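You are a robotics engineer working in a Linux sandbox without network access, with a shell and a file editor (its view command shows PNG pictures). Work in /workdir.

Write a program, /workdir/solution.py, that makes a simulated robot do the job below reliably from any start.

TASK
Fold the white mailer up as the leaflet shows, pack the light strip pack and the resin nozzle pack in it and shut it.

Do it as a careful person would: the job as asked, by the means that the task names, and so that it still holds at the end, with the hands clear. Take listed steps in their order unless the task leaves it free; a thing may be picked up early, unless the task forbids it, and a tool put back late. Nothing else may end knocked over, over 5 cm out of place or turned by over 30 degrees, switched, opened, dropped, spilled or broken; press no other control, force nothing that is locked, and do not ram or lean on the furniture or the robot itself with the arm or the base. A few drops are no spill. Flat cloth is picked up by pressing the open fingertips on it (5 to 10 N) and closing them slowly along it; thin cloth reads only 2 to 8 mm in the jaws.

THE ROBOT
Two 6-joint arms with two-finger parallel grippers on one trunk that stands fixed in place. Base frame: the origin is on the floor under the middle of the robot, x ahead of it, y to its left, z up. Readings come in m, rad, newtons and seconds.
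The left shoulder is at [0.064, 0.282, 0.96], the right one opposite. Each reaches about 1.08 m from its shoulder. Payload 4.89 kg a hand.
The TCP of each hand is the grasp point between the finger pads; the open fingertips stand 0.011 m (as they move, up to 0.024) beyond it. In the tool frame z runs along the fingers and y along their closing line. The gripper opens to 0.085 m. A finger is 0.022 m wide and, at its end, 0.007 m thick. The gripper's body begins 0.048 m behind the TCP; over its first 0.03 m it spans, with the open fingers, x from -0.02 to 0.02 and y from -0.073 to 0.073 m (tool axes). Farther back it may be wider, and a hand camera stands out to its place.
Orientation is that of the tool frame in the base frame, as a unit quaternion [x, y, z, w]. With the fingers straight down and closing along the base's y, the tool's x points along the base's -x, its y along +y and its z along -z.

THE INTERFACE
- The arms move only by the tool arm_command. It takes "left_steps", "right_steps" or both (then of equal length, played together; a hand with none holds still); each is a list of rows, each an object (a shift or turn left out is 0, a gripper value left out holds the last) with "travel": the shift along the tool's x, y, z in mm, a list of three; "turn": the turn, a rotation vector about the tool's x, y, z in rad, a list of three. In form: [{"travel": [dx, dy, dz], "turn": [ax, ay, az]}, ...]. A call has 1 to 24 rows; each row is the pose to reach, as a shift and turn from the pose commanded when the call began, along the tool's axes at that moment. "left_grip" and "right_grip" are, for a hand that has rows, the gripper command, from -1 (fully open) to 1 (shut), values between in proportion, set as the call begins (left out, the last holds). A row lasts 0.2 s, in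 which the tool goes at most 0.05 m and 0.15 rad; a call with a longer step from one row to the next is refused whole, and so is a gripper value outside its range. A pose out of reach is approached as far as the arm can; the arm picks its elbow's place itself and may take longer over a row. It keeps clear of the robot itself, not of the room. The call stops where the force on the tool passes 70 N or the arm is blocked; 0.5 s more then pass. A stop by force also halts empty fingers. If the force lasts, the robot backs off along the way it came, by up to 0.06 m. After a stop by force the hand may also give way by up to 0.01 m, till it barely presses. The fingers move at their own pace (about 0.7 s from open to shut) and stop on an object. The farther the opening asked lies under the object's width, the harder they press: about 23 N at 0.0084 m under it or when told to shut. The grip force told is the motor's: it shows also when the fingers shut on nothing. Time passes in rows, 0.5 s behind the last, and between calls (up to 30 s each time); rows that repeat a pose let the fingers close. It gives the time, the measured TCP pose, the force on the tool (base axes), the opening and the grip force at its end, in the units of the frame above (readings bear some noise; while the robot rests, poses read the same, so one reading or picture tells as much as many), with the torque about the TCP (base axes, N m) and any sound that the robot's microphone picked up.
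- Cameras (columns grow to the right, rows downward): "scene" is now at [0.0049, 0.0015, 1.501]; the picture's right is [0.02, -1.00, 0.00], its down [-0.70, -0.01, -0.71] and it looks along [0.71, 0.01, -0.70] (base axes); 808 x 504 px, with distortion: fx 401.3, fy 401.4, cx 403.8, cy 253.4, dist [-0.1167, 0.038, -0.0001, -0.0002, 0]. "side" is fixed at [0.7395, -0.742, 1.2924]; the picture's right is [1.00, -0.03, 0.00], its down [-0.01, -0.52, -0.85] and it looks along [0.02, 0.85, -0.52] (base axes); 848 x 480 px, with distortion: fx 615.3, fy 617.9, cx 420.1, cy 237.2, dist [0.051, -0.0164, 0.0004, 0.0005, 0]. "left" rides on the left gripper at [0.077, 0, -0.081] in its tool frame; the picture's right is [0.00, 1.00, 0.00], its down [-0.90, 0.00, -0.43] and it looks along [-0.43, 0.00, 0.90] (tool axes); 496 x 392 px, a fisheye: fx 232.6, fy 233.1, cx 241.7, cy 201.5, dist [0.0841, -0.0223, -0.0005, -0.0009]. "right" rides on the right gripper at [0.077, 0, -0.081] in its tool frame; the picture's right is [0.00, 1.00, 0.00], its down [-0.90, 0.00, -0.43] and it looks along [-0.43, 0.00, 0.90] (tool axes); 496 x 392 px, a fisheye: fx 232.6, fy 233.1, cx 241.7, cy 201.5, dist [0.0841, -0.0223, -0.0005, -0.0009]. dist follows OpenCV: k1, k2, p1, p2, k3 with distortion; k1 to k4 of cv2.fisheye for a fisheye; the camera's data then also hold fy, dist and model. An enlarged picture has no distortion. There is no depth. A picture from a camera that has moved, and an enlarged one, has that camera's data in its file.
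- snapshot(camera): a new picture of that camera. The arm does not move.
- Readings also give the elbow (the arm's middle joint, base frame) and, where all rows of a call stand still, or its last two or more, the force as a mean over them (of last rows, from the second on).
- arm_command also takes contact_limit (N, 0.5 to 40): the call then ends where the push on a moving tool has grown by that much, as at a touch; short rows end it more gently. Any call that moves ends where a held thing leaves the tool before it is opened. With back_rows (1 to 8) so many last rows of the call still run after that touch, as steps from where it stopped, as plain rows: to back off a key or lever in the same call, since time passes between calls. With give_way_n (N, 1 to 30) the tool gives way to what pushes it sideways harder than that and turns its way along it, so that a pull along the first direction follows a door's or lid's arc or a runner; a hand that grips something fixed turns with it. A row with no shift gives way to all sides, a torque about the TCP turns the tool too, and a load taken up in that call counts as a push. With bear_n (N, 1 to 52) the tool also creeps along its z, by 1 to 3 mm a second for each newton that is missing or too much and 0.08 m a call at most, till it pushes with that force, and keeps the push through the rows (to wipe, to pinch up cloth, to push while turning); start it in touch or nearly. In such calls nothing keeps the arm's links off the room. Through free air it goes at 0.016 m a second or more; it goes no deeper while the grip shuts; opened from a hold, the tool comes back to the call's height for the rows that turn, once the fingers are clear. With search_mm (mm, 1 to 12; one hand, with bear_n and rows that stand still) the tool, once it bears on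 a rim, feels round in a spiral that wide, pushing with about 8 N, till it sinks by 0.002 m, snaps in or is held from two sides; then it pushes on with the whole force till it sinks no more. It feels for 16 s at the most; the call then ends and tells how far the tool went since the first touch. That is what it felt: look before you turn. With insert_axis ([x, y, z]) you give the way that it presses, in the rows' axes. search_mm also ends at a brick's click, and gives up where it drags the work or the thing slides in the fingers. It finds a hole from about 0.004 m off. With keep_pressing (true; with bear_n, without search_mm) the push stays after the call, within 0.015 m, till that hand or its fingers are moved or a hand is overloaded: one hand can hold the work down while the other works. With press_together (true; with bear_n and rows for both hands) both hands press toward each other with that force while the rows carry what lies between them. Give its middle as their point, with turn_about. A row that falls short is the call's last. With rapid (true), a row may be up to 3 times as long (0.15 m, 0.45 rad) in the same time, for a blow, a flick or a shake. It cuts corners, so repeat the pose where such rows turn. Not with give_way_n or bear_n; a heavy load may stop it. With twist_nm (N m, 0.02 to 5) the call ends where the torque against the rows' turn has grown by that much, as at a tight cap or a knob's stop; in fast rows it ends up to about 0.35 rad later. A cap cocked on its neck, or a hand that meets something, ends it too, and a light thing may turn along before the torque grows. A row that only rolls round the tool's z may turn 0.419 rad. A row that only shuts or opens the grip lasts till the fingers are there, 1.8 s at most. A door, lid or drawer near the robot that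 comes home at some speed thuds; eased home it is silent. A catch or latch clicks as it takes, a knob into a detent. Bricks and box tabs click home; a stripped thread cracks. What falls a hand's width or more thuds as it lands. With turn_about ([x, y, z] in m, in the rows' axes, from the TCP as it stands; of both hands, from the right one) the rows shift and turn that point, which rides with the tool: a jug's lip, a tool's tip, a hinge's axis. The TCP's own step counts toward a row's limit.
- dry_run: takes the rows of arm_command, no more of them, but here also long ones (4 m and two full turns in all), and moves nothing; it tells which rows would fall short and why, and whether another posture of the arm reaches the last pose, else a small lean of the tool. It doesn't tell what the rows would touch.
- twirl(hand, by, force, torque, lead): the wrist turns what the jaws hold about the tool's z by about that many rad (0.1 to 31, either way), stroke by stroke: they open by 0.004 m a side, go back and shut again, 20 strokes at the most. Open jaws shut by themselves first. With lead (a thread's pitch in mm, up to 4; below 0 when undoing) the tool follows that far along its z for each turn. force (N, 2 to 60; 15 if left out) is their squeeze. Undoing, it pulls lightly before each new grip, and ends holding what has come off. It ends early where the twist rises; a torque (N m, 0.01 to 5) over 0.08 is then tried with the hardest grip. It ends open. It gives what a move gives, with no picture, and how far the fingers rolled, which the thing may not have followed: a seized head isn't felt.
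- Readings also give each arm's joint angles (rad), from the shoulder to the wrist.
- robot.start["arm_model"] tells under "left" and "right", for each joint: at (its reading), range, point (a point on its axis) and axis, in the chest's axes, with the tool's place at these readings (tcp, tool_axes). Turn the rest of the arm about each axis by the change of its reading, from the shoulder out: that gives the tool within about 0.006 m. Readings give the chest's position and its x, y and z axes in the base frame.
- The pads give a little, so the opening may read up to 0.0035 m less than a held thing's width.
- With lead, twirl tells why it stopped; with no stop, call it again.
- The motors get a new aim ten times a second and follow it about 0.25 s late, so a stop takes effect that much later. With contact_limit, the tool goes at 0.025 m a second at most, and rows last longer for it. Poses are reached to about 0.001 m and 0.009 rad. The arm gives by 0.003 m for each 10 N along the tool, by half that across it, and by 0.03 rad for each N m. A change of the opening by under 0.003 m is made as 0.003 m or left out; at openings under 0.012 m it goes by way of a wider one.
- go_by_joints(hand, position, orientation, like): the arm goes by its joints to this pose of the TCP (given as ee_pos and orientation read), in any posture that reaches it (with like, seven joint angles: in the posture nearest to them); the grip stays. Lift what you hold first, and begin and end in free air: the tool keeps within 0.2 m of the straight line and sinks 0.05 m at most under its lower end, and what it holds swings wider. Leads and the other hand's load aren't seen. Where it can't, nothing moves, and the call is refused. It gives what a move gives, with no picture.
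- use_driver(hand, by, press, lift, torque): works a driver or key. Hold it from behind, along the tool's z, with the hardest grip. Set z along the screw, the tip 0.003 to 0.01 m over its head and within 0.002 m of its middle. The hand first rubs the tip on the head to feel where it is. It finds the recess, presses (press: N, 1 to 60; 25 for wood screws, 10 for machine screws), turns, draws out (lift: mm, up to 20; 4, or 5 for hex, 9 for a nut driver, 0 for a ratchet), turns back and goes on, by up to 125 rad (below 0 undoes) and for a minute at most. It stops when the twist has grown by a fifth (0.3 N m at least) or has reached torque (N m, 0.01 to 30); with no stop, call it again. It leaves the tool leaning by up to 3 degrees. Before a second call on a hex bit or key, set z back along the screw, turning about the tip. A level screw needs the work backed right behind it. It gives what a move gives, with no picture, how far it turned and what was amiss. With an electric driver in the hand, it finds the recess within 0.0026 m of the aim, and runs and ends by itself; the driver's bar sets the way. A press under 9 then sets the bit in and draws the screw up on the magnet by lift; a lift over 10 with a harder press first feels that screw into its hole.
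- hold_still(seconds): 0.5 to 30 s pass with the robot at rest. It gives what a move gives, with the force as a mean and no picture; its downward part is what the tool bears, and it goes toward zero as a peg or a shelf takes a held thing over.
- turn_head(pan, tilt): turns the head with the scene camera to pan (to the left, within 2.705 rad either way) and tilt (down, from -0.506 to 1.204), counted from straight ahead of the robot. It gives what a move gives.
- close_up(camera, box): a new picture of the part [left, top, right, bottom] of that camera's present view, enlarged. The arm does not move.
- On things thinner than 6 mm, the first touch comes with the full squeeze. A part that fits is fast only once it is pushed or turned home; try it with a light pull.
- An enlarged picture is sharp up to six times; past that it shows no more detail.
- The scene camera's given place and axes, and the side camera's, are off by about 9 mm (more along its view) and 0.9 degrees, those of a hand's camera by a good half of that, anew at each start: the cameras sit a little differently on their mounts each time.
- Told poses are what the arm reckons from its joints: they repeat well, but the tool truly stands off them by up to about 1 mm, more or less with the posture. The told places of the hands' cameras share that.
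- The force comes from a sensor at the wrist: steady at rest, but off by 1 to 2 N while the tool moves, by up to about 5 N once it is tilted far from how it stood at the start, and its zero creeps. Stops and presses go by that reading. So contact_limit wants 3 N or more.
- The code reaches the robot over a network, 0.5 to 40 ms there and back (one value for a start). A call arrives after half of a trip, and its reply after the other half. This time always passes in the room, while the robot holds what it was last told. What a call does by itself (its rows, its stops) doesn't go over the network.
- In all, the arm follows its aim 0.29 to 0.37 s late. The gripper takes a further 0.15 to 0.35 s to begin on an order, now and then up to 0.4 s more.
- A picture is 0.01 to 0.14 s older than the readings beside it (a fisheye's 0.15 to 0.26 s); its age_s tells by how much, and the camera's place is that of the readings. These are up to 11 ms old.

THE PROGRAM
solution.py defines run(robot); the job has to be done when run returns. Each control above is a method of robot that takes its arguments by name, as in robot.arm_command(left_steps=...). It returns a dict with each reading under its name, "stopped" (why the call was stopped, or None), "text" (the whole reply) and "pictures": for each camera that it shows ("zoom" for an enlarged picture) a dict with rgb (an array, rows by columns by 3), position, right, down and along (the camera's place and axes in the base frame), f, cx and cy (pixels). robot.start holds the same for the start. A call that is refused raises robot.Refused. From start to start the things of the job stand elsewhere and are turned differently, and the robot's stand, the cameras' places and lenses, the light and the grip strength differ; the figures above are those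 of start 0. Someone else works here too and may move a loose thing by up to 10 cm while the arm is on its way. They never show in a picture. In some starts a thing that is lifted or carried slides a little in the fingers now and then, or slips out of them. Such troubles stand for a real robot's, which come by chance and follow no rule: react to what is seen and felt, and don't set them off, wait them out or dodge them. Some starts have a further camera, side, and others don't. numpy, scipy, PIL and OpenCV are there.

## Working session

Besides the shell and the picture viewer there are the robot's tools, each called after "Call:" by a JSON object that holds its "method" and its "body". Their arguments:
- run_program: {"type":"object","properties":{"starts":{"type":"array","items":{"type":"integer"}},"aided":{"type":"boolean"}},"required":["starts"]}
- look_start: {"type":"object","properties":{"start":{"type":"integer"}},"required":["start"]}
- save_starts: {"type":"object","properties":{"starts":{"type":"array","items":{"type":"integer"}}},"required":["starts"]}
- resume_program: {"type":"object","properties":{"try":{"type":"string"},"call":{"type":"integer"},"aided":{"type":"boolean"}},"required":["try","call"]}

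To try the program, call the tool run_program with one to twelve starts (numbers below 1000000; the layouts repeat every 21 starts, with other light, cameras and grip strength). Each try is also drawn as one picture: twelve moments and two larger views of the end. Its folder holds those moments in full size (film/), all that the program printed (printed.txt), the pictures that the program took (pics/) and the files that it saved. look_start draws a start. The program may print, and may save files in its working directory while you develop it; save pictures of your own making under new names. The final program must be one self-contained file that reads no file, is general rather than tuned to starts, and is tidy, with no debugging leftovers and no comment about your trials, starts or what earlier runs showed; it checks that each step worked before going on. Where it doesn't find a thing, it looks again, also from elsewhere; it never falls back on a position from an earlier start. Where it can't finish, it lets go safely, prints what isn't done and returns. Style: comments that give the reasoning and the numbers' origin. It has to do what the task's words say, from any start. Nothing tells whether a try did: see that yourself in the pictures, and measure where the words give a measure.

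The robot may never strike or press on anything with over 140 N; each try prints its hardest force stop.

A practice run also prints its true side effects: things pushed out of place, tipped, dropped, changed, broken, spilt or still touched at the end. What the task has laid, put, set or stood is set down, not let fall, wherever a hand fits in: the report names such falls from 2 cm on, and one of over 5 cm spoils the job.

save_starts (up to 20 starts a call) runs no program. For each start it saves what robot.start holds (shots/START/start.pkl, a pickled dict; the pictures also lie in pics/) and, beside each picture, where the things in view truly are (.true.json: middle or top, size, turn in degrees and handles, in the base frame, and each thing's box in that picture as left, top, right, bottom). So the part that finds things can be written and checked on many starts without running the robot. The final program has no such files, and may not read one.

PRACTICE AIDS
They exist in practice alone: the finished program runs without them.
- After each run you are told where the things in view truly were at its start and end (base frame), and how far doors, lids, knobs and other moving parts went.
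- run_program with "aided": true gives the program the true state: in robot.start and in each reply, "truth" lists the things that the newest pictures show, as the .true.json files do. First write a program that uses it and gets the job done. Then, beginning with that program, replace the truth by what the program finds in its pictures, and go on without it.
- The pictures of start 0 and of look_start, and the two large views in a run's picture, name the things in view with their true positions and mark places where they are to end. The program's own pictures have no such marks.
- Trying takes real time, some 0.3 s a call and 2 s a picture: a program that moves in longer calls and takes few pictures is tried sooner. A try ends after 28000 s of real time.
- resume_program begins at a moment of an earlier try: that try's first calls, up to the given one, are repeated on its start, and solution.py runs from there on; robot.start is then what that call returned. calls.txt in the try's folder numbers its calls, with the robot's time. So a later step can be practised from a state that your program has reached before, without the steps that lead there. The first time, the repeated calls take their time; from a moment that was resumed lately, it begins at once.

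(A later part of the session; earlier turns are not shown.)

```bash
cd /workdir; ls; ls src dev; wc -l src/*.py dev/*.py
```

```text
dev
pics
runs
shots
solution.py
src
start0
dev:
aid.py
build.py
camlib.py
chk.py
e1.py
e2.py
e3.py
e4.py
e5.py
e6.py
e7.py
fake.py
fk.py
geo.py
m1.py
m2.py
m3.py
m4.py
m5.py
m6.py
m7.py
m8.py
sheet.py
top.py
vlib.py
xlib.py

src:
a_core.py
b_vision.py
c_stages.py
  185 src/a_core.py
  330 src/b_vision.py
  376 src/c_stages.py
   47 dev/aid.py
    5 dev/build.py
   19 dev/camlib.py
    7 dev/chk.py
   27 dev/e1.py
   16 dev/e2.py
   31 dev/e3.py
   39 dev/e4.py
   21 dev/e5.py
   36 dev/e6.py
   35 dev/e7.py
   44 dev/fake.py
    5 dev/fk.py
  137 dev/geo.py
   14 dev/m1.py
   15 dev/m2.py
    6 dev/m3.py
    9 dev/m4.py
   15 dev/m5.py
    8 dev/m6.py
    5 dev/m7.py
   16 dev/m8.py
    7 dev/sheet.py
   13 dev/top.py
   25 dev/vlib.py
   95 dev/xlib.py
 1588 total
```

```bash
cd /workdir; cat src/a_core.py; cat src/c_stages.py
```

```text
import re

import cv2
import numpy as np
from scipy.optimize import least_squares
from scipy.spatial.transform import Rotation

U, V, Z = np.eye(3)
RIGHT, LEFT = 1, -1
HAND = {RIGHT: "right", LEFT: "left"}
CARD = 2.8


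class Trouble(Exception):
    """A step did not work and cannot be put right."""


def unit(v):
    return np.asarray(v, float) / np.linalg.norm(v)


def turn(axis, degrees):
    return Rotation.from_rotvec(unit(axis) * np.radians(degrees)).as_matrix()


def rotvec(matrix):
    return Rotation.from_matrix(matrix).as_rotvec()


def cos_sin(degrees):
    return np.cos(np.radians(degrees)), np.sin(np.radians(degrees))


def between(a, b, t):
    """The pose a fraction t of the way from pose a to pose b."""
    swing = Rotation.from_rotvec(rotvec(a[1].T @ b[1]) * t).as_matrix()
    return a[0] + (b[0] - a[0]) * t, a[1] @ swing


class Frame:
    """A frame lying on the table: origin in base mm, yaw of its u axis in degrees."""

    def __init__(self, origin, yaw):
        self.origin = np.array(origin, float)
        self.yaw = yaw
        self.axes = turn(Z, yaw)

    def point(self, local):
        return self.origin + np.asarray(local, float) @ self.axes.T

    def local(self, point):
        return (np.asarray(point, float) - self.origin) @ self.axes

    def pose(self, local, side):
        """Poses are written for the right hand; the left hand gets their mirror image."""
        mirror = np.diag([side, 1, 1])
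        return self.point(mirror @ local[0]), self.axes @ mirror @ local[1] @ np.diag([1, side, 1])

    def local_pose(self, pose, side):
        mirror = np.diag([side, 1, 1])
        return mirror @ self.local(pose[0]), mirror @ self.axes.T @ pose[1] @ np.diag([1, side, 1])


def attitude(out=0, back=0, spin=0):
    """Tool axes. At zero the fingers point down and close along u, the camera faces the robot.

    The hand spins about the vertical (camera outward), then leans back (+v) and outward (+u).
    """
    return turn(V, out) @ turn(U, -back) @ turn(Z, spin) @ np.column_stack([-V, -U, -Z])


def tip_depth(opening):
    """How far the fingertips stand beyond the TCP; they swing on 57.5 mm links."""
    return np.sqrt(57.5 ** 2 - (opening / 2 - 5.6) ** 2) - 33.2


def tips_at(point, axes, opening=0, across=0):
    """The pose that puts the fingertips' middle (or a point `across` from it) at `point`."""
    return np.asarray(point, float) - axes @ [0, across, tip_depth(opening)], axes


def fingertip(opening):
    """Corners of the pad and its backing, measured from the middle between the fingertips.

    Shut, both fingers count as one; open, only the inboard finger does the work.
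    """
    half = np.array([(i * x, opening / 2 + y, z) for i in (1, -1)
                     for x, y, z in ((11, 0, 0), (11, 6.5, 0), (7.5, 10, -6), (7.5, 12.5, -10))])
    return half if opening else np.vstack([half, half * [1, -1, 1]])


def touching(point, push, axes, opening=0):
    """The pose in which the fingertip, pushing along `push`, meets the card at `point`.

    `point` lies in the card's mid-plane. The leading corners are averaged softly, so that
    the pose does not jump where one corner takes over from another.
    """
    corners = fingertip(opening) @ axes.T
    lead = corners @ push
    weights = np.exp((lead - lead.max()) / 2)
    contact = weights @ corners / weights.sum()
    return tips_at(point - contact - push * (lead.max() - contact @ push + CARD / 2), axes, opening)


class Hands:
    """Moves both hands through poses given in the base frame (mm)."""

    def __init__(self, robot):
        self.robot = robot
        self.reply = robot.start
        self.clicks = 0
        self.aim = {side: self.pose(side) for side in HAND}

    def read(self, side, name):
        return self.reply[f"{HAND[side]}_{name}"]

    def pose(self, side):
        return (np.array(self.read(side, "ee_pos")) * 1000,
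                Rotation.from_quat(self.read(side, "orientation")).as_matrix())

    def opening(self, side):
        return self.read(side, "grip_width") * 1000

    def force(self, side):
        return np.array(self.reply.get(f"{HAND[side]}_mean force", self.read(side, "ft_force")))

    def wait(self, seconds):
        self.reply = self.robot.hold_still(seconds=seconds)

    def call(self, rows, openings, options):
        """One arm_command. Returns why it stopped, or None."""
        arguments = dict(options)
        for side, poses in rows.items():
            origin, axes = self.aim[side]
            arguments[f"{HAND[side]}_steps"] = [
                {"travel": (axes.T @ (p - origin)).tolist(), "turn": rotvec(axes.T @ r).tolist()}
                for p, r in poses]
            if side in openings:
                arguments[f"{HAND[side]}_grip"] = float(np.clip(1 - openings[side] / 42.5, -1, 1))
        self.reply = self.robot.arm_command(**arguments)
        self.clicks += len(re.findall("click", "".join(re.findall("heard:.*", self.reply["text"]))))
        why = self.reply["stopped"] or ("out of reach" if "out of reach" in self.reply["text"] else None)
        for side, poses in rows.items():
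            if why and "row's line" in why:
                row = int(re.search(r"row (\d+)", why).group(1))
                a, b = ([self.aim[side]] + poses)[row - 1:row + 1]
                way = b[0] - a[0]
                along = (self.pose(side)[0] - a[0]) @ way / max(way @ way, 1e-9)
                self.aim[side] = a[0] + along * way, between(a, b, np.clip(along, 0, 1))[1]
            elif why:
                self.aim[side] = self.pose(side)
            elif "bear_n" in options:
                self.aim[side] = np.r_[poses[-1][0][:2], self.pose(side)[0][2]], poses[-1][1]
            else:
                self.aim[side] = poses[-1]
        return why

    def move(self, ways, openings=None, step=40, still=0, **options):
        """Runs the hands through their waypoints together. True if a contact_limit ended it."""
        rows = {side: [] for side in ways}
        last = {side: self.aim[side] for side in ways}
        for i in range(max(map(len, ways.values()))):
            goal = {side: way[min(i, len(way) - 1)] for side, way in ways.items()}
            count = 1 + int(max(max(np.linalg.norm(goal[side][0] - last[side][0]) / step,
                                    np.linalg.norm(rotvec(last[side][1].T @ goal[side][1])) / 0.13)
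                                for side in ways))
            for side in ways:
                rows[side] += [between(last[side], goal[side], (k + 1) / count) for k in range(count)]
            last = goal
        rows = {side: poses + poses[-1:] * still for side, poses in rows.items()}
        while any(rows.values()):
            why = self.call({side: poses[:24] for side, poses in rows.items()}, openings or {}, options)
            done = 24
            if why and "as much as was asked" in why:
                return True
            if why and "left the tool" in why:
                # Letting go of card that was only pressed on is reported in this way, too.
                done = int(re.search(r"row (\d+)", why).group(1))
                rest = {side: poses[done - 1:] for side, poses in rows.items()}
                return self.move(rest, openings, step + 1, **options)
            if why == "out of reach": print('  !!', re.search(r"short by[^)]*", self.reply["text"]).group(0)); why = None
            if why:
                raise Trouble(f"a hand was stopped ({why})")
            rows = {side: poses[done:] for side, poses in rows.items()}
        return False


class Job:
    def __init__(self, robot):
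        self.hands = Hands(robot)
        self.box = None

    # ---- moves in the mailer's frame; u counts toward the side of the hand that moves

    def go(self, side, *poses, opening=None, **options):
        way = [self.box.pose(pose, side) for pose in poses] or [self.hands.aim[side]]
        return self.hands.move({side: way}, None if opening is None else {side: opening}, **options)

    def here(self, side, shift=(0, 0, 0)):
        point, axes = self.box.local_pose(self.hands.aim[side], side)
        return point + shift, axes

    def bear(self, side, force, *poses, **options):
        down = self.hands.aim[side][1].T @ -Z
        self.go(side, *poses, bear_n=force, insert_axis=down.tolist(), **options)

    def travel(self, side, pose, opening, height=200):
        """Up, across and down again."""
        start = self.here(side)
        lifted = [(np.array([p[0], p[1], max(p[2], height)]), r) for p, r in (start, pose)]
        self.go(side, lifted[0])
        self.go(side, lifted[1], pose, opening=opening)

    def hold(self, side, u, v, axes, opening, force=30, height=200):
        self.travel(side, tips_at((u, v, 12), axes, opening), opening, height)
        self.press(side, force)

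    def press(self, side, force):
        if not self.go(side, self.here(side, (0, 0, -18)), step=3, contact_limit=6):
            raise Trouble("the holding hand found nothing to press on")
        self.bear(side, force, still=8, keep_pressing=True)

    def let_go(self, side):
        self.go(side, self.here(side, (0, 0, 35)), step=10)
        self.hands.aim[side] = self.hands.pose(side)

    def reach_under(self, side, u, edge):
        """Brings the shut fingers under card that overhangs the table up to v = edge."""
        axes = attitude(out=30, back=-35)
        self.travel(side, touching(np.array([u, edge - 20, -24]), Z, axes), 0)
        self.go(side, touching(np.array([u, edge + 12, -24]), Z, axes), step=15)

    # ---- step 2

    def crease_back(self):
        self.hold(LEFT, 40, 90, attitude(out=10, spin=90), 24, force=20)

        def under(angle):
            c, s = cos_sin(angle)
            return touching(np.array([35, 54 - 152 * c, 1.4 + 152 * s]), s * V + c * Z,
                            attitude(out=30, back=-35))

        self.reach_under(RIGHT, 35, -113)
        self.go(RIGHT, *[under(a) for a in np.linspace(0, 75, 12)], step=12, still=5)
        self.log('base up', RIGHT)
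        self.go(RIGHT, *[under(a) for a in np.linspace(75, 20, 6)], step=20)
        self.go(RIGHT, self.here(RIGHT, (0, -45, 0)))
        self.let_go(LEFT)
        self.go(LEFT, self.here(LEFT, (80, 0, 140)))
        self.log('base rests', RIGHT)
        arc = [tips_at((32, 54 - 42 * c + 11, 3 + 42 * s), attitude(), 60) for c, s in map(cos_sin, (60, 45, 30, 12))]
        self.travel(RIGHT, (arc[0][0] + 40 * Z, attitude()), 60, height=220)
        self.go(RIGHT, *arc, step=6)
        self.press(RIGHT, 28)
        self.log('back creased', RIGHT)

    def overbend(self, side, push, end, top):
        """Bends a wall on from 130 degrees until the fingertip, as measured, holds it at `top`."""
        asked = 130
        for _ in range(5):
            point, axes = self.box.local_pose(self.hands.pose(side), side)
            corners = point + axes @ [0, 0, tip_depth(0)] + fingertip(0) @ axes.T
            outward, up = end * corners[:, 1] - 54, corners[:, 2] - 1.4
            reached = np.degrees(np.arctan2(up, outward) + 1.4 / np.hypot(up, outward)).max()
            if reached > top - 0.7 or np.linalg.norm(self.hands.force(side)) > 30:
                break
            way = np.linspace(asked, asked + (top - reached) * 1.2, 4)
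            self.go(side, *map(push, way[1:]), step=3, still=3)
            asked = way[-1]
        self.log('over %.1f %.1f' % (asked, reached), side)
        self.hands.wait(12)
        self.go(side, *map(push, np.linspace(asked, 74, 14)), step=15)
        self.log('rests', side)

    def front_wall(self, top=154):
        def push(angle):
            c, s = cos_sin(angle)
            return touching(np.array([35, -54 - 45 * c, 1.4 + 45 * s]), s * V + c * Z,
                            attitude(out=30, back=np.interp(angle, (30, 130), (-35, -15))))

        self.reach_under(LEFT, 35, -113)
        self.go(LEFT, *map(push, np.linspace(0, 130, 14)), step=8, still=2)
        self.overbend(LEFT, push, -1, top)
        self.go(LEFT, self.here(LEFT, (20, -30, 30)), self.here(LEFT, (120, -30, 100)))
        self.let_go(RIGHT)
        self.go(RIGHT, self.here(RIGHT, (0, 0, 60)), self.here(RIGHT, (100, 0, 100)))

    def back_wall(self, top=153):
        def push(angle, u=50):
            c, s = cos_sin(angle)
            radius = np.interp(angle, (45, 85, 130), (180, 145, 70))
            return touching(np.array([u, 54 + radius * c, 1.4 + radius * s]), -s * V + c * Z,
                            attitude(out=np.interp(angle, (110, 145), (58, 35)),
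                                     back=np.interp(angle, (30, 70, 100), (-10, 22, 10))))

        self.travel(RIGHT, push(18, 130), 0)
        self.go(RIGHT, push(18), step=20)
        self.go(RIGHT, *[push(a) for a in np.linspace(18, 130, 20)], step=12, still=2)
        self.overbend(RIGHT, push, 1, top)
        self.go(RIGHT, self.here(RIGHT, (120, 0, 20)))

    # ---- step 3

    def ear(self, side, end, top=150):
        def push(angle):
            c, s = cos_sin(angle)
            radius = np.interp(angle, (70, 110), (42, 36))
            if end < 0:
                axes = attitude(out=np.interp(angle, (0, 90, 140), (15, 25, 20)),
                                back=np.interp(angle, (0, 90, 140), (-15, -5, 5)))
            else:
                axes = attitude(out=np.interp(angle, (40, 90, 140), (45, 32, 20)),
                                back=np.interp(angle, (0, 40, 90, 140), (12, 8, -7, -17)))
            point, axes = touching(np.array([84.8 + radius * c, end * (54 - radius * s), 10]),
                                   -s * U - end * c * V, axes)
            lowest = (point + axes @ [0, 0, tip_depth(0)] + fingertip(0) @ axes.T)[:, 2].min()
            return point + Z * (6 - lowest), axes

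        start = push(-48)
        self.travel(side, (start[0] + [50, 0, 30], start[1]), 0, height=130)
        self.go(side, start, step=20)
        self.go(side, *[push(a) for a in np.linspace(-48, 40, 6)], step=6)
        self.go(side, *[push(a) for a in np.linspace(40, 90, 5)], step=6)
        self.go(side, *[push(a) for a in np.linspace(90, top, 6)], step=5, still=3)
        self.hands.wait(5)
        self.log('ear over', side)
        self.go(side, *[push(a) for a in np.linspace(top, 60, 8)], step=8)
        self.go(side, self.here(side, (50, 0, 40)))
        self.log('ear rests', side)

    # ---- steps 4 and 5

    def raise_side(self, side):
        def push(angle):
            c, s = cos_sin(angle)
            return touching(np.array([88.2 + 90 * c, np.interp(angle, (20, 60), (-38, -25)), 1.4 + 90 * s]),
                            -s * U + c * Z, attitude(out=30, back=-35))

        self.reach_under(side, 178, -50)
        self.go(side, *[push(a) for a in np.linspace(0, 50, 6)], step=10)
        self.log('side 50', side)
        self.go(side, *[push(a) for a in np.linspace(50, 93, 6)], step=6, still=10)
        self.log('side up', side)
        self.go(side, *[push(a) for a in np.linspace(93, 35, 6)], step=15)
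        self.go(side, self.here(side, (40, -50, 0)))
        self.log('side rests', side)

    def hold_ears(self, side):
        """Pinches the tips of both ears and presses them on the base: that squares both walls."""
        axes = attitude(back=-33)
        self.travel(side, tips_at((89, 8, 22), axes, 36), 36, height=130)
        self.go(side, tips_at((86, 8, 22), axes), opening=0, step=2, still=5)
        self.log('ears held', side)
        self.go(side, self.here(side, (0, 0, -18)), step=2, contact_limit=15)
        self.bear(side, 32, still=12, keep_pressing=True)
        self.log('ears down', side)

    def unclamp(self, side, opening=36):
        self.go(side, opening=opening, still=4)
        self.hands.aim[side] = self.hands.pose(side)
        point = self.here(side)[0]
        self.go(side, self.here(side, (0, 0, 25)), (np.r_[point[:2], 130], attitude(back=-15)), step=15)

    def lid_back(self, side):
        def push(angle):
            c, s = cos_sin(angle)
            return touching(np.array([50, 54 + 85 * c, 60.6 + 85 * s]), s * V - c * Z, attitude(out=25, back=-25))

        self.travel(side, push(108), 0, height=150)
        self.go(side, *map(push, np.linspace(108, 60, 6)), step=10, still=10)
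        self.log('lid back', side)
        self.go(side, push(85), push(108))
        self.log('lid rests', side)

    def roll_side(self, side, opening=40, lean=-38):
        def push(angle):
            """`angle` counts on from the outer wall's 90 degrees through both top creases."""
            outer, roll = min(angle, 90), max(angle - 90, 0)
            place = np.array([88.2, 10, 1.4])
            for length, slope in ((58.9, outer), (7, outer + roll / 2),
                                  (np.interp(roll, (0, 90, 120, 135), (36, 30, 35, 44)), outer + roll)):
                c, s = cos_sin(slope)
                place = place + length * np.array([c, 0, s])
            out = np.interp(angle, (40, 90, 135, 180, 210, 225), (58, 50, 40, 25, 15, 8))
            return touching(place, -s * U + c * Z, attitude(out=out, back=lean), opening)

        start = push(30)
        self.travel(side, (start[0] + [45, 0, 20], start[1]), opening, height=170)
        self.go(side, start, step=20)
        for a, b in ((30, 90), (90, 135), (135, 180), (180, 225)):
            self.go(side, *[push(a) for a in np.linspace(a, b, 5)], step=7, still=2)
            self.log('roll %d' % b, side)
        self.latch(side, opening, lean)

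    def latch(self, side, opening=40, lean=-38):
        axes = attitude(back=lean)
        self.go(side, tips_at((89.6 - opening / 2, 18, 20), axes, opening), step=4, still=2)
        self.log('down', side)
        self.go(side, tips_at((79, 18, 19), axes, 22), opening=22, step=3, still=2)
        self.log('22', side)
        self.go(side, tips_at((84.7, 18, 25), axes, 12), opening=12, step=3, still=4)
        self.log('loose', side)
        self.go(side, self.here(side, (0, 0, -18)), step=2, contact_limit=6)
        self.log('touch', side)
        for width in (9.3, 8.5, 10, 9):
            self.go(side, opening=width, still=6)
            heard = "click" in self.hands.reply["text"]
            self.log('w %.1f g%.1f' % (width, self.hands.read(side, 'grip_force')), side)
            self.bear(side, 25, still=10)
            heard |= "click" in self.hands.reply["text"]
            self.log('bear', side)
            if heard:
                break
            self.bear(side, 5, opening=13, still=8)

    def carry(self, side, goal):
        self.go(side, opening=36, still=4)
        self.hands.aim[side] = self.hands.pose(side)
        self.go(side, self.here(side, (0, -4, 5)), opening=0, still=4)
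        pose = self.here(side)
        self.box = goal
        self.go(side, pose, step=12, still=2)
        self.unclamp(side)

    # ---- the packs

    def pick(self, pack):
        """`pack` is a frame whose v axis runs along the pack."""
        axes = attitude(back=-15)
        over, grip = (pack.pose(tips_at((0, 3, z), axes, 48), RIGHT) for z in (70, 9))
        self.travel(RIGHT, self.box.local_pose(over, RIGHT), 72, height=120)
        self.hands.move({RIGHT: [grip]}, step=15)
        for width in (46,):
            self.go(RIGHT, opening=width, still=6)
            self.log('grip %.1f %.1f' % (self.hands.opening(RIGHT), self.hands.read(RIGHT, 'grip_force')))
        self.go(RIGHT, self.here(RIGHT, (0, 0, 25)), step=8, still=3)
        self.log('lifted %s' % self.hands.force(RIGHT))

    def place(self, u):
        axes = attitude(back=-15)
        point, held = self.here(RIGHT)
        clear = max(point[0], 235)
        self.go(RIGHT, (np.array([clear, point[1], point[2]]), held), tips_at((clear, -8, 34), axes, 48),
                tips_at((175, -8, 34), axes, 48), step=25)
        self.go(RIGHT, tips_at((175, -8, 84), axes, 48), tips_at((u, -8, 84), axes, 48), step=20)
        self.go(RIGHT, tips_at((u, 3, 84), axes, 48), tips_at((u, 7, 18), axes, 48), step=12)
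        self.go(RIGHT, self.here(RIGHT, (0, 0, -10)), step=2, contact_limit=4)
        self.log('set down')
        self.go(RIGHT, opening=53, still=4)
        self.go(RIGHT, self.here(RIGHT, (0, 0, 70)), step=12)
        self.log('placed')

    def nudge(self):
        axes = attitude(back=-15)
        self.go(RIGHT, tips_at((-24, 7, 80), axes), opening=0, still=2)
        self.go(RIGHT, tips_at((-24, 7, 9), axes), step=15)
        self.go(RIGHT, tips_at((10, 7, 9), axes), step=5, still=2)
        self.go(RIGHT, tips_at((6, 7, 12), axes), tips_at((6, 7, 90), axes), step=15)
        self.go(RIGHT, tips_at((235, -8, 110), axes))
        self.log('nudged')

    # ---- steps 6 and 7

    def on_lid(self, pose, angle):
        """A pose written for the upright lid, carried along as the lid closes by `angle`."""
        hinge, swing = np.array([0, 54, 60.6]), turn(U, angle)
        return hinge + swing @ (pose[0] - hinge), swing @ pose[1]

    def hold_tuck(self, side, lid, u=-20):
        axes = attitude(spin=90)
        grip = tips_at((u, 54, 183), axes)
        astride = self.on_lid(grip, lid)[0], axes
        self.travel(side, (astride[0] + [0, 8, 45], axes), 70, height=astride[0][2] + 45)
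        self.go(side, astride, step=15)
        self.go(side, opening=0, still=5)
        self.log('tuck held', side)
        self.go(side, *[(self.on_lid(grip, a)[0], axes) for a in np.linspace(lid, 0, 4)], step=8)
        self.bear(side, 12, still=6, keep_pressing=True)
        self.log('lid upright', side)

    def drop_tuck(self, side):
        self.go(side, opening=50, still=4)
        self.hands.aim[side] = self.hands.pose(side)
        self.go(side, self.here(side, (0, 0, 60)), self.here(side, (200, -60, 70)))

    def wing(self, side, top=152):
        def push(angle):
            c, s = cos_sin(angle)
            axes = turn(Z, np.interp(angle, (0, 90, 150), (15, -15, -45))) @ attitude(out=65)
            return touching(np.array([77.1 + 36 * c, 54 - 36 * s, 118]), -s * U - c * V, axes)

        start = push(-40)
        self.travel(side, (start[0] + [60, 10, 20], start[1]), 0, height=170)
        self.go(side, start, step=20)
        self.go(side, *map(push, np.linspace(-40, 90, 10)), step=6)
        self.log('wing 90', side)
        self.go(side, *map(push, np.linspace(90, top, 6)), step=5, still=3)
        self.hands.wait(10)
        self.log('wing over', side)
        self.go(side, *map(push, np.linspace(top, 70, 8)), step=8)
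        self.go(side, self.here(side, (70, -10, 20)))
        self.log('wing rests', side)

    def hold_rim(self, side):
        self.travel(side, tips_at((91, -3, 74), attitude(out=32, spin=90), 70), 70, height=110)
        self.press(side, 25)
        self.log('rim held', side)

    def bend_tuck(self, side, u=-20, top=102, lean=-20):
        def pose(angle):
            hinge, swing = np.array([u, 54, 164.9]), turn(U, angle)
            return self.on_lid(tips_at(hinge + swing @ (18 * Z), swing @ attitude(spin=90)), lean * angle / top)

        self.hands.aim[side] = self.hands.pose(side)
        self.go(side, *map(pose, np.linspace(0, top, 12)), step=15)
        self.log('tuck bent', side)
        self.hands.wait(10)
        self.go(side, *map(pose, np.linspace(top, top - 55, 6)), step=15)
        self.go(side, opening=24, still=4)
        self.hands.aim[side] = self.hands.pose(side)
        point, axes = self.here(side)
        self.go(side, (point - 50 * axes[:, 2], axes), step=15)
        self.log('tuck rests', side)

    def shut(self, side, opening=34, bend=114):
        def on_tuck(lid, tuck, axes, radius):
            c, s = cos_sin(lid + tuck)
            hinge = self.on_lid((np.array([0, 54, 164.9]), axes), lid)[0]
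            return touching(hinge + radius * np.array([0, -s, c]), np.array([0, -c, -s]), axes, opening)

        def astride(lid, tuck, lean):
            """One fingertip on the tuck and one on the lid."""
            axes = attitude(back=lean, spin=90)
            point = on_tuck(lid, tuck, axes, 30)[0]
            outside, along_tuck = turn(U, lid) @ V, turn(U, lid + tuck) @ Z
            rear = point + axes @ [0, -opening / 2, tip_depth(opening)]
            gap = (rear - [0, 54, 60.6]) @ outside - CARD / 2
            return point - along_tuck * gap / (along_tuck @ outside), axes

        axes = attitude(spin=90)
        start = on_tuck(-8, 15, axes, 36)
        self.travel(side, start, opening, height=240)
        self.go(side, *[on_tuck(lid, tuck, axes, 34) for lid, tuck in np.linspace((-8, 15), (8, bend), 10)], step=6)
        self.log('tuck down', side)
        for a, b in ((8, 40), (40, 56), (56, 68)):
            self.go(side, *[astride(lid, bend, min(0, 38 - lid)) for lid in np.linspace(a, b, 5)], step=6, still=2)
            self.log('lid %d' % b, side)

        def on_top(lid, lean):
            rear = self.on_lid((np.array([0, 54 + CARD / 2, 134]), axes), lid)[0]
            return tips_at(rear, attitude(back=lean, spin=90), opening, -opening / 2)

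        self.go(side, *[on_top(*pair) for pair in np.linspace((68, -30), (72, 0), 5)], step=5, still=2)
        self.log('pivot', side)
        self.go(side, *[on_top(*pair) for pair in np.linspace((72, 0), (86, 5), 4)], step=5, still=2)
        self.log('lid 86', side)
        self.go(side, on_top(93, 5), step=2, contact_limit=15, still=2)
        self.hands.wait(10)
        self.log('lid home', side)
        self.go(side, self.here(side, (0, 0, 25)), step=5)
        self.log('lid free', side)
```

```bash
cd /workdir; cat src/b_vision.py
```

```text
# ------------------------------------------------------------------------------------------------
# The mailer's shape: measured on enlarged pictures of the flat blank, scaled by its known size.
# u runs to the right, v from the base's middle toward the lid; creases lie in the card's mid-plane.

def panel_table():
    """Each panel's parent, a point on its crease, the crease's axis and its outline when flat."""
    def both_halves(half):
        return half + [(-u, v) for u, v in reversed(half)]

    panels = {
        "base": (None, 0 * U, U, both_halves([(88.2, -54), (88.2, 54)])),
        "front": ("base", -54 * V, -U, both_halves([(84.8, -113.2), (84.8, -54)])),
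        "back": ("base", 54 * V, U, both_halves([(84.8, 54), (84.8, 113.2)])),
        "lid": ("back", 113.2 * V, U, both_halves([(77.1, 113.2), (77.1, 217.5)])),
        "tuck": ("lid", 217.5 * V, U, both_halves([(72.2, 217.5), (72.2, 250), (66.3, 264.4), (52, 270.3)])),
    }
    ear = [(84.8, 57.2), (130.3, 57.3), (134.2, 61.3), (134.2, 94.7), (109.3, 109), (84.8, 111.6)]
    wing = [(77.1, 114.5), (88.7, 118), (100.6, 125.8), (114.5, 141.6), (126.5, 160), (126.5, 193.2), (77.1, 210.3)]
    for side, hand in HAND.items():
        for name, parent, outline in (
                ("front ear", "front", [(u, -v) for u, v in ear]), ("back ear", "back", ear), ("wing", "lid", wing),
                ("wall", "base", [(88.2, -54), (93, -55.4), (147.1, -55.4), (147.1, 55.4), (93, 55.4), (88.2, 54)]),
                ("top", f"{hand} wall", [(147.1, -51.5), (154.1, -51.5), (154.1, 51.5), (147.1, 51.5)]),
                ("inner", f"{hand} top", [(154.1, -51.5), (210.1, -48.2), (210.1, 48.2), (154.1, 51.5)])):
            panels[f"{hand} {name}"] = (parent, side * outline[0][0] * U, -side * V,
                                        [(side * u, v) for u, v in outline])
    return panels


def sides_of(outline):
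    """Start, end and outward normal of each side of a convex outline."""
    start = np.array(outline, float)
    end = np.roll(start, -1, axis=0)
    normal = (end - start) @ [[0, -1], [1, 0]]
    normal *= (np.sign(((start - start.mean(0)) * normal).sum(1)) / np.linalg.norm(normal, axis=1))[:, None]
    return start, end, normal


PANELS = panel_table()
SIDES = [sides_of(panel[3]) for panel in PANELS.values()]


def within(index, points):
    start, _, normal = SIDES[index]
    return (points[:, :2] @ normal.T < (start * normal).sum(1)).all(1)


def edge_table():
    """Points 4 mm apart along all outlines: panel, place, outward normal and whether the card is cut there."""
    outlines = [(index, 1, sides) for index, sides in enumerate(SIDES)]
    for u in (-81.2, 81.2):
        for v in (-28, 28):
            slot = [(u - 2.25, v - 11.3), (u + 2.25, v - 11.3), (u + 2.25, v + 11.3), (u - 2.25, v + 11.3)]
            outlines.append((0, -1, sides_of(slot)))
    rows = []
    for index, sense, sides in outlines:
        for start, end, normal in zip(*sides):
            count = max(1, int(np.linalg.norm(end - start) / 4))
            rows += [(index, sense, *(start + (end - start) * (k + 0.5) / count), 0, *(sense * normal), 0)
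                     for k in range(count)]
    rows = np.array(rows)
    point, outward, slot = rows[:, 2:5], rows[:, 5:8], rows[:, 1] < 0
    crease = np.any([within(index, point + outward) for index in range(len(SIDES))], axis=0)
    return rows[:, 0].astype(int), point, outward, slot | ~crease, slot


EDGE_PANEL, EDGE_POINT, EDGE_OUTWARD, EDGE_CUT, EDGE_SLOT = edge_table()


def carried_by(crease):
    """Which edge points move when this crease is folded."""
    names = [crease]
    for name, panel in PANELS.items():
        if panel[0] in names:
            names.append(name)
    return np.isin(EDGE_PANEL, [list(PANELS).index(name) for name in names])


class Mailer:
    """The mailer as it stands: the frame of its base, and the degrees by which each crease is folded."""

    def __init__(self, frame, angles):
        placed = {None: (frame.axes, frame.point(Z * CARD / 2))}
        for name, (parent, pivot, axis, _) in PANELS.items():
            axes, origin = placed[parent]
            fold = turn(axis, angles.get(name, 0))
            placed[name] = axes @ fold, origin + axes @ (pivot - fold @ pivot)
        self.axes, self.origins = (np.array([placed[name][k] for name in PANELS]) for k in (0, 1))

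    def outlines(self):
        return [origin + sides[0] @ axes[:, :2].T for origin, axes, sides in zip(self.origins, self.axes, SIDES)]

    def edge_points(self, face):
        """The edge points on the inner (face = 1) or outer (-1) face of the card."""
        flat = EDGE_POINT + np.outer(face, Z) * CARD / 2
        return self.origins[EDGE_PANEL] + np.einsum("nij,nj->ni", self.axes[EDGE_PANEL], flat)

    def first_hit(self, eye, points):
        """How far the sight line through each point runs till it meets card, as a share of the way there."""
        nearest = np.full(len(points), np.inf)
        for index, (origin, axes) in enumerate(zip(self.origins, self.axes)):
            start, way = (eye - origin) @ axes, (points - eye) @ axes
            share = -start[2] / (way[:, 2] + 1e-9)
            nearest = np.where(within(index, start + share[:, None] * way), np.minimum(nearest, share), nearest)
        return nearest

    def edges(self, camera):
        """Where the picture has to step from white card to something darker, and in which direction.

        That is so against the background, and also against other card where the brown cut shows.
        """
        normal = self.axes[EDGE_PANEL, :, 2]
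        outward = np.einsum("nij,nj->ni", self.axes[EDGE_PANEL], EDGE_OUTWARD)
        sight = camera.position - self.edge_points(0 * EDGE_PANEL)
        sight /= np.linalg.norm(sight, axis=1)[:, None]
        face = np.sign((normal * sight).sum(1))
        points = self.edge_points(face)
        cut_shows = EDGE_CUT & ((outward * sight).sum(1) > 0.3)
        along = np.cross(normal, outward)
        across = np.cross(along, sight)
        across *= np.sign((across * (outward - normal * (face * cut_shows)[:, None])).sum(1))[:, None]
        end_on = np.linalg.norm(across, axis=1) < 0.3
        in_view = self.first_hit(camera.position, points) > 0.999
        against_room = np.isinf(self.first_hit(camera.position, points + 3 * across))
        pixels = camera.project(points)
        tangent = camera.project(points + along) - pixels
        step = tangent @ [[0, -1], [1, 0]] / np.linalg.norm(tangent, axis=1)[:, None]
        step *= np.sign(((camera.project(points + across) - pixels) * step).sum(1))[:, None]
        shown = in_view & ~end_on & (cut_shows | against_room | EDGE_SLOT) & camera.shows(pixels)
        return shown, face, pixels, step


# ------------------------------------------------------------------------------------------------
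# Seeing

class Camera:
    """A picture and its camera. `error` corrects the mount: three turns (degrees), three shifts (mm)."""

    def __init__(self, picture, error):
        self.picture = picture
        axes = np.column_stack([picture["right"], picture["down"], picture["along"]])
        self.position = 1000 * np.array(picture["position"]) + axes @ error[3:]
        self.axes = axes @ Rotation.from_rotvec(np.radians(error[:3])).as_matrix()

    def project(self, points):
        x, y, z = np.moveaxis((points - self.position) @ self.axes, -1, 0)
        picture, k = self.picture, self.picture.get("dist", np.zeros(4))
        radius = np.hypot(x, y) + 1e-9
        if picture.get("model") == "fisheye":
            angle = np.arctan2(radius, z)
            scale = angle * np.polyval([k[3], k[2], k[1], k[0], 1], angle ** 2) / radius
        else:
            z = np.maximum(z, 1)
            scale = np.polyval([k[1], k[0], 1], (radius / z) ** 2) / z
        return np.stack([picture["cx"] + picture["f"] * x * scale,
                         picture["cy"] + picture.get("fy", picture["f"]) * y * scale], axis=-1)

    def shows(self, pixels):
        return ((pixels > 5) & (pixels < np.array(self.picture["rgb"].shape[1::-1]) - 6)).all(-1)

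    def whiteness(self, pixels):
        """The weakest colour channel: high on white card, low on the table and on all that is coloured."""
        if "white" not in self.picture:
            self.picture["white"] = cv2.GaussianBlur(self.picture["rgb"].min(2).astype("f4"), (0, 0), 0.6)
        return sample(self.picture["white"], pixels)

    def drop_to(self, height, points):
        """Where the sight lines through these points meet a level plane."""
        way = points - self.position
        return self.position + way * ((height - self.position[2]) / way[..., 2:])


def sample(image, pixels):
    return cv2.remap(image, pixels.astype("f4"), None, cv2.INTER_LINEAR, borderMode=cv2.BORDER_REPLICATE)


def plan_grid(low, high, height, cell):
    x, y = np.meshgrid(np.arange(low[0], high[0], cell), np.arange(low[1], high[1], cell), indexing="ij")
    return np.stack([x, y, np.full(x.shape, height)], axis=-1)


def find_steps(camera, pixels, step, reach):
    """The offset (pixels) of the best step from bright to dark across each edge, and its strength (0 to 1)."""
    offsets = np.arange(-reach - 1.5, reach + 1.6, 0.5)
    line = pixels[:, None] + offsets[:, None] * step[:, None]
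    # Averaging along the edge evens out the flutes that show in the cut.
    profile = sum(camera.whiteness(line + k * step[:, None, ::-1] * [1, -1]) for k in (-1.5, 0, 1.5)) / 3
    fall = profile[:, :-4] - profile[:, 4:]
    offsets = offsets[2:-2]
    best = 1 + (fall * (1 - 0.4 * (offsets / offsets[-1]) ** 2))[:, 1:-1].argmax(1)
    before, peak, after = (fall[np.arange(len(fall)), best + k] for k in (-1, 0, 1))
    offset = offsets[best] + np.clip(0.25 * (after - before) / np.maximum(2 * peak - before - after, 1e-3), -0.5, 0.5)
    white = np.percentile(camera.picture["white"], 97)
    return offset, np.clip(peak / (0.12 * white) - 0.5, 0, 1)


def agreement(camera, mailer, part=True, reach=2):
    """How many of the expected edges are in the picture, and how many were expected."""
    shown, _, pixels, step = mailer.edges(camera)
    shown &= part
    return (find_steps(camera, pixels[shown], step[shown], reach)[1].sum(), shown.sum()) if shown.any() else (0, 0)


def fit(scenes, start, spread, reaches):
    """Adjusts parameters till the edges fit. `scenes` turns them into (camera, mailer) pairs.

    `spread` is how far each may be off at the outset; the search narrows through `reaches` (pixels).
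    """
    start, spread = np.array(start, float), np.array(spread, float)
    shift = np.zeros(len(start))
    for reach in reaches:
        slopes, misses, strengths = [], [], []
        nudged = [scenes(start + spread * (shift + 0.01 * row)) for row in np.eye(len(start))]
        for k, (camera, mailer) in enumerate(scenes(start + spread * shift)):
            shown, face, pixels, step = mailer.edges(camera)
            if shown.any():
                offset, strength = find_steps(camera, pixels[shown], step[shown], reach)
                moved = np.array([pairs[k][0].project(pairs[k][1].edge_points(face)) for pairs in nudged]) - pixels
                slopes.append((moved * step).sum(-1).T[shown] / 0.01)
                misses.append(offset)
                strengths.append(strength)
        if not slopes:
            break
        slope, miss, strength = map(np.concatenate, (slopes, misses, strengths))
        change = np.zeros(len(start))
        for scale in np.geomspace(reach, max(0.6, reach / 6), 6):
            # Fingers and shadows make false edges: what does not agree with the rest loses its weight.
            weighted = slope.T * strength / (1 + ((miss - slope @ change) / scale) ** 2) ** 2 / scale ** 2
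            change = np.linalg.solve(weighted @ slope + np.eye(len(start)), weighted @ miss - shift)
        shift += change
    return start + spread * shift


def search_mailer(camera, near, angles, radius, yaws, cell=3):
    """Tries the mailer's silhouette at all places within `radius` of a frame, at each yaw."""
    half = 150
    corner = near.origin[:2] - radius - half * cell
    grid = plan_grid(corner, 2 * near.origin[:2] - corner, near.origin[2], cell)
    plan = camera.whiteness(camera.project(grid))
    best = -np.inf, near
    for yaw in yaws:
        shape = np.zeros((2 * half, 2 * half), "u1")
        for outline in Mailer(Frame(near.origin, yaw), angles).outlines():
            cells = (camera.drop_to(near.origin[2], outline) - near.origin)[:, 1::-1] / cell + half
            cv2.fillConvexPoly(shape, np.round(cells).astype("i4"), 1)
        outside = cv2.dilate(shape, np.ones((13, 13), "u1")) - shape
        inside = shape - cv2.erode(shape, np.ones((13, 13), "u1"))
        contrast = cv2.matchTemplate(plan, (inside / inside.sum() - outside / outside.sum()).astype("f4"), cv2.TM_CCORR)
        if contrast.max() > best[0]:
            row, column = np.unravel_index(contrast.argmax(), contrast.shape)
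            best = contrast.max(), Frame(grid[row + half, column + half], yaw)
    return best[1]


class Table:
    """The room to work in (base mm): the table's front and right edges, the mat's edge and the leaflet's foot."""

    def __init__(self, camera, mailer, near):
        covered = np.zeros(camera.picture["rgb"].shape[:2], "u1")
        for outline in mailer.outlines():
            cv2.fillConvexPoly(covered, np.round(camera.project(outline)).astype("i4"), 1)
        covered = cv2.dilate(covered, np.ones((9, 9), "u1"))
        grid = plan_grid(near.origin[:2] - [330, 650], near.origin[:2] + 450, near.origin[2], 1.5)
        x, y, pixels = grid[:, 0, 0], grid[0, :, 1], camera.project(grid)
        seen = camera.shows(pixels) & (sample(covered, pixels) == 0)
        colours = cv2.GaussianBlur(sample(camera.picture["rgb"], pixels).astype("f4") + 1, (5, 1), 0)
        self.grey = np.median(colours[seen & (np.linalg.norm(grid - near.origin + 80 * V, axis=2) < 230)], axis=0)
        red, green, blue = np.moveaxis(np.log(colours / self.grey), 2, 0)

        purple = (seen & (blue - green > 0.25) & (red > green)).sum(0) > 60
        self.left = y[purple].min() if purple.any() else y[-1]
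        band = (y < self.left - 15) & (y > self.left - 500)

        # The top is lighter than the table's front face: coming toward the robot, that is the first long step.
        plain = seen & (np.abs(blue - red) < 0.3)
        light = (red + green + blue) / 3
        step = np.clip(light[4:] - light[:-4], 0, 0.4) * (plain[4:] & plain[:-4])
        votes = step[:, band].mean(1) * (x[2:-2] < near.origin[0] + 60)
        if votes.max() < 0.04:
            raise Trouble("the table's front edge is not in view")
        last = np.flatnonzero(votes > 0.6 * votes.max())[-1]
        row = max(last - 5, 0) + votes[max(last - 5, 0):last + 1].argmax()
        self.front = x[row + 2]
        strength = np.where(plain[row + 2], step[row] - 0.5 * np.median(step[row, band & plain[row + 2]]), 0)
        self.right = y[np.cumsum(strength * (y < self.left)).argmin()]

        white = (seen & (light > 0.45))[:, band].mean(1) > 0.22
        self.back = x[white & (x > self.front + 300)].min(initial=x[-1])


# The packs are cartons of 84 x 48 x 17 mm; the range of hue (degrees) that each is printed in.
PACK = np.array([(u, v, z) for u in (-24, 24) for v in (-42, 42) for z in (0, 17)], float)
PACK_HUES = {"light strip pack": (200, 232), "resin nozzle pack": (10, 34)}


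def printed(camera, name, grey):
    """Which pixels have this pack's colour, once the light's cast is taken out with the table's grey."""
    balanced = cv2.GaussianBlur(camera.picture["rgb"] * (grey.mean() / grey), (0, 0), 0.7).astype("f4")
    hue, saturation, value = cv2.split(cv2.cvtColor(balanced, cv2.COLOR_RGB2HSV))
    low, high = PACK_HUES[name]
    return ((hue > low) & (hue < high) & (saturation > 0.36) & (value > 0.3 * grey.mean())).astype("u1")


def find_packs(camera, name, grey, height):
    """Frames (v along the pack) that fit patches of the pack's colour, each with its misfit in mm."""
    mm_per_pixel = 1000 / camera.picture["f"]
    # The white label splits the colour in two; 22 mm of closing joins the halves.
    join = np.ones((int(22 / mm_per_pixel) | 1,) * 2, "u1")
    colour = cv2.morphologyEx(printed(camera, name, grey), cv2.MORPH_OPEN, np.ones((3, 3), "u1"))
    count, labels = cv2.connectedComponents(cv2.morphologyEx(colour, cv2.MORPH_CLOSE, join))
    directions = np.column_stack(cos_sin(np.arange(0, 360, 7.5)))
    found = []
    for label in range(1, count):
        pixels = np.argwhere(labels == label)[:, ::-1]
        if not 1200 < len(pixels) * mm_per_pixel ** 2 < 9000:
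            continue
        extent = (pixels @ directions.T).max(0) + 0.5

        def misfit(place):
            corners = camera.project(Frame([*place[:2], height], place[2]).point(PACK))
            return ((corners @ directions.T).max(0) - extent) * mm_per_pixel

        sight = camera.axes @ np.r_[(pixels.mean(0) - [camera.picture["cx"], camera.picture["cy"]]), camera.picture["f"]]
        middle = camera.drop_to(height + 8, camera.position + sight)
        best = min((least_squares(misfit, [*middle[:2], yaw], loss="soft_l1") for yaw in (0, 45, 90, 135)),
                   key=lambda result: result.cost)
        found.append((np.sqrt(np.mean(best.fun ** 2)), Frame([*best.x[:2], height], best.x[2] % 180 - 180)))
    return sorted(found, key=lambda pair: pair[0])
```

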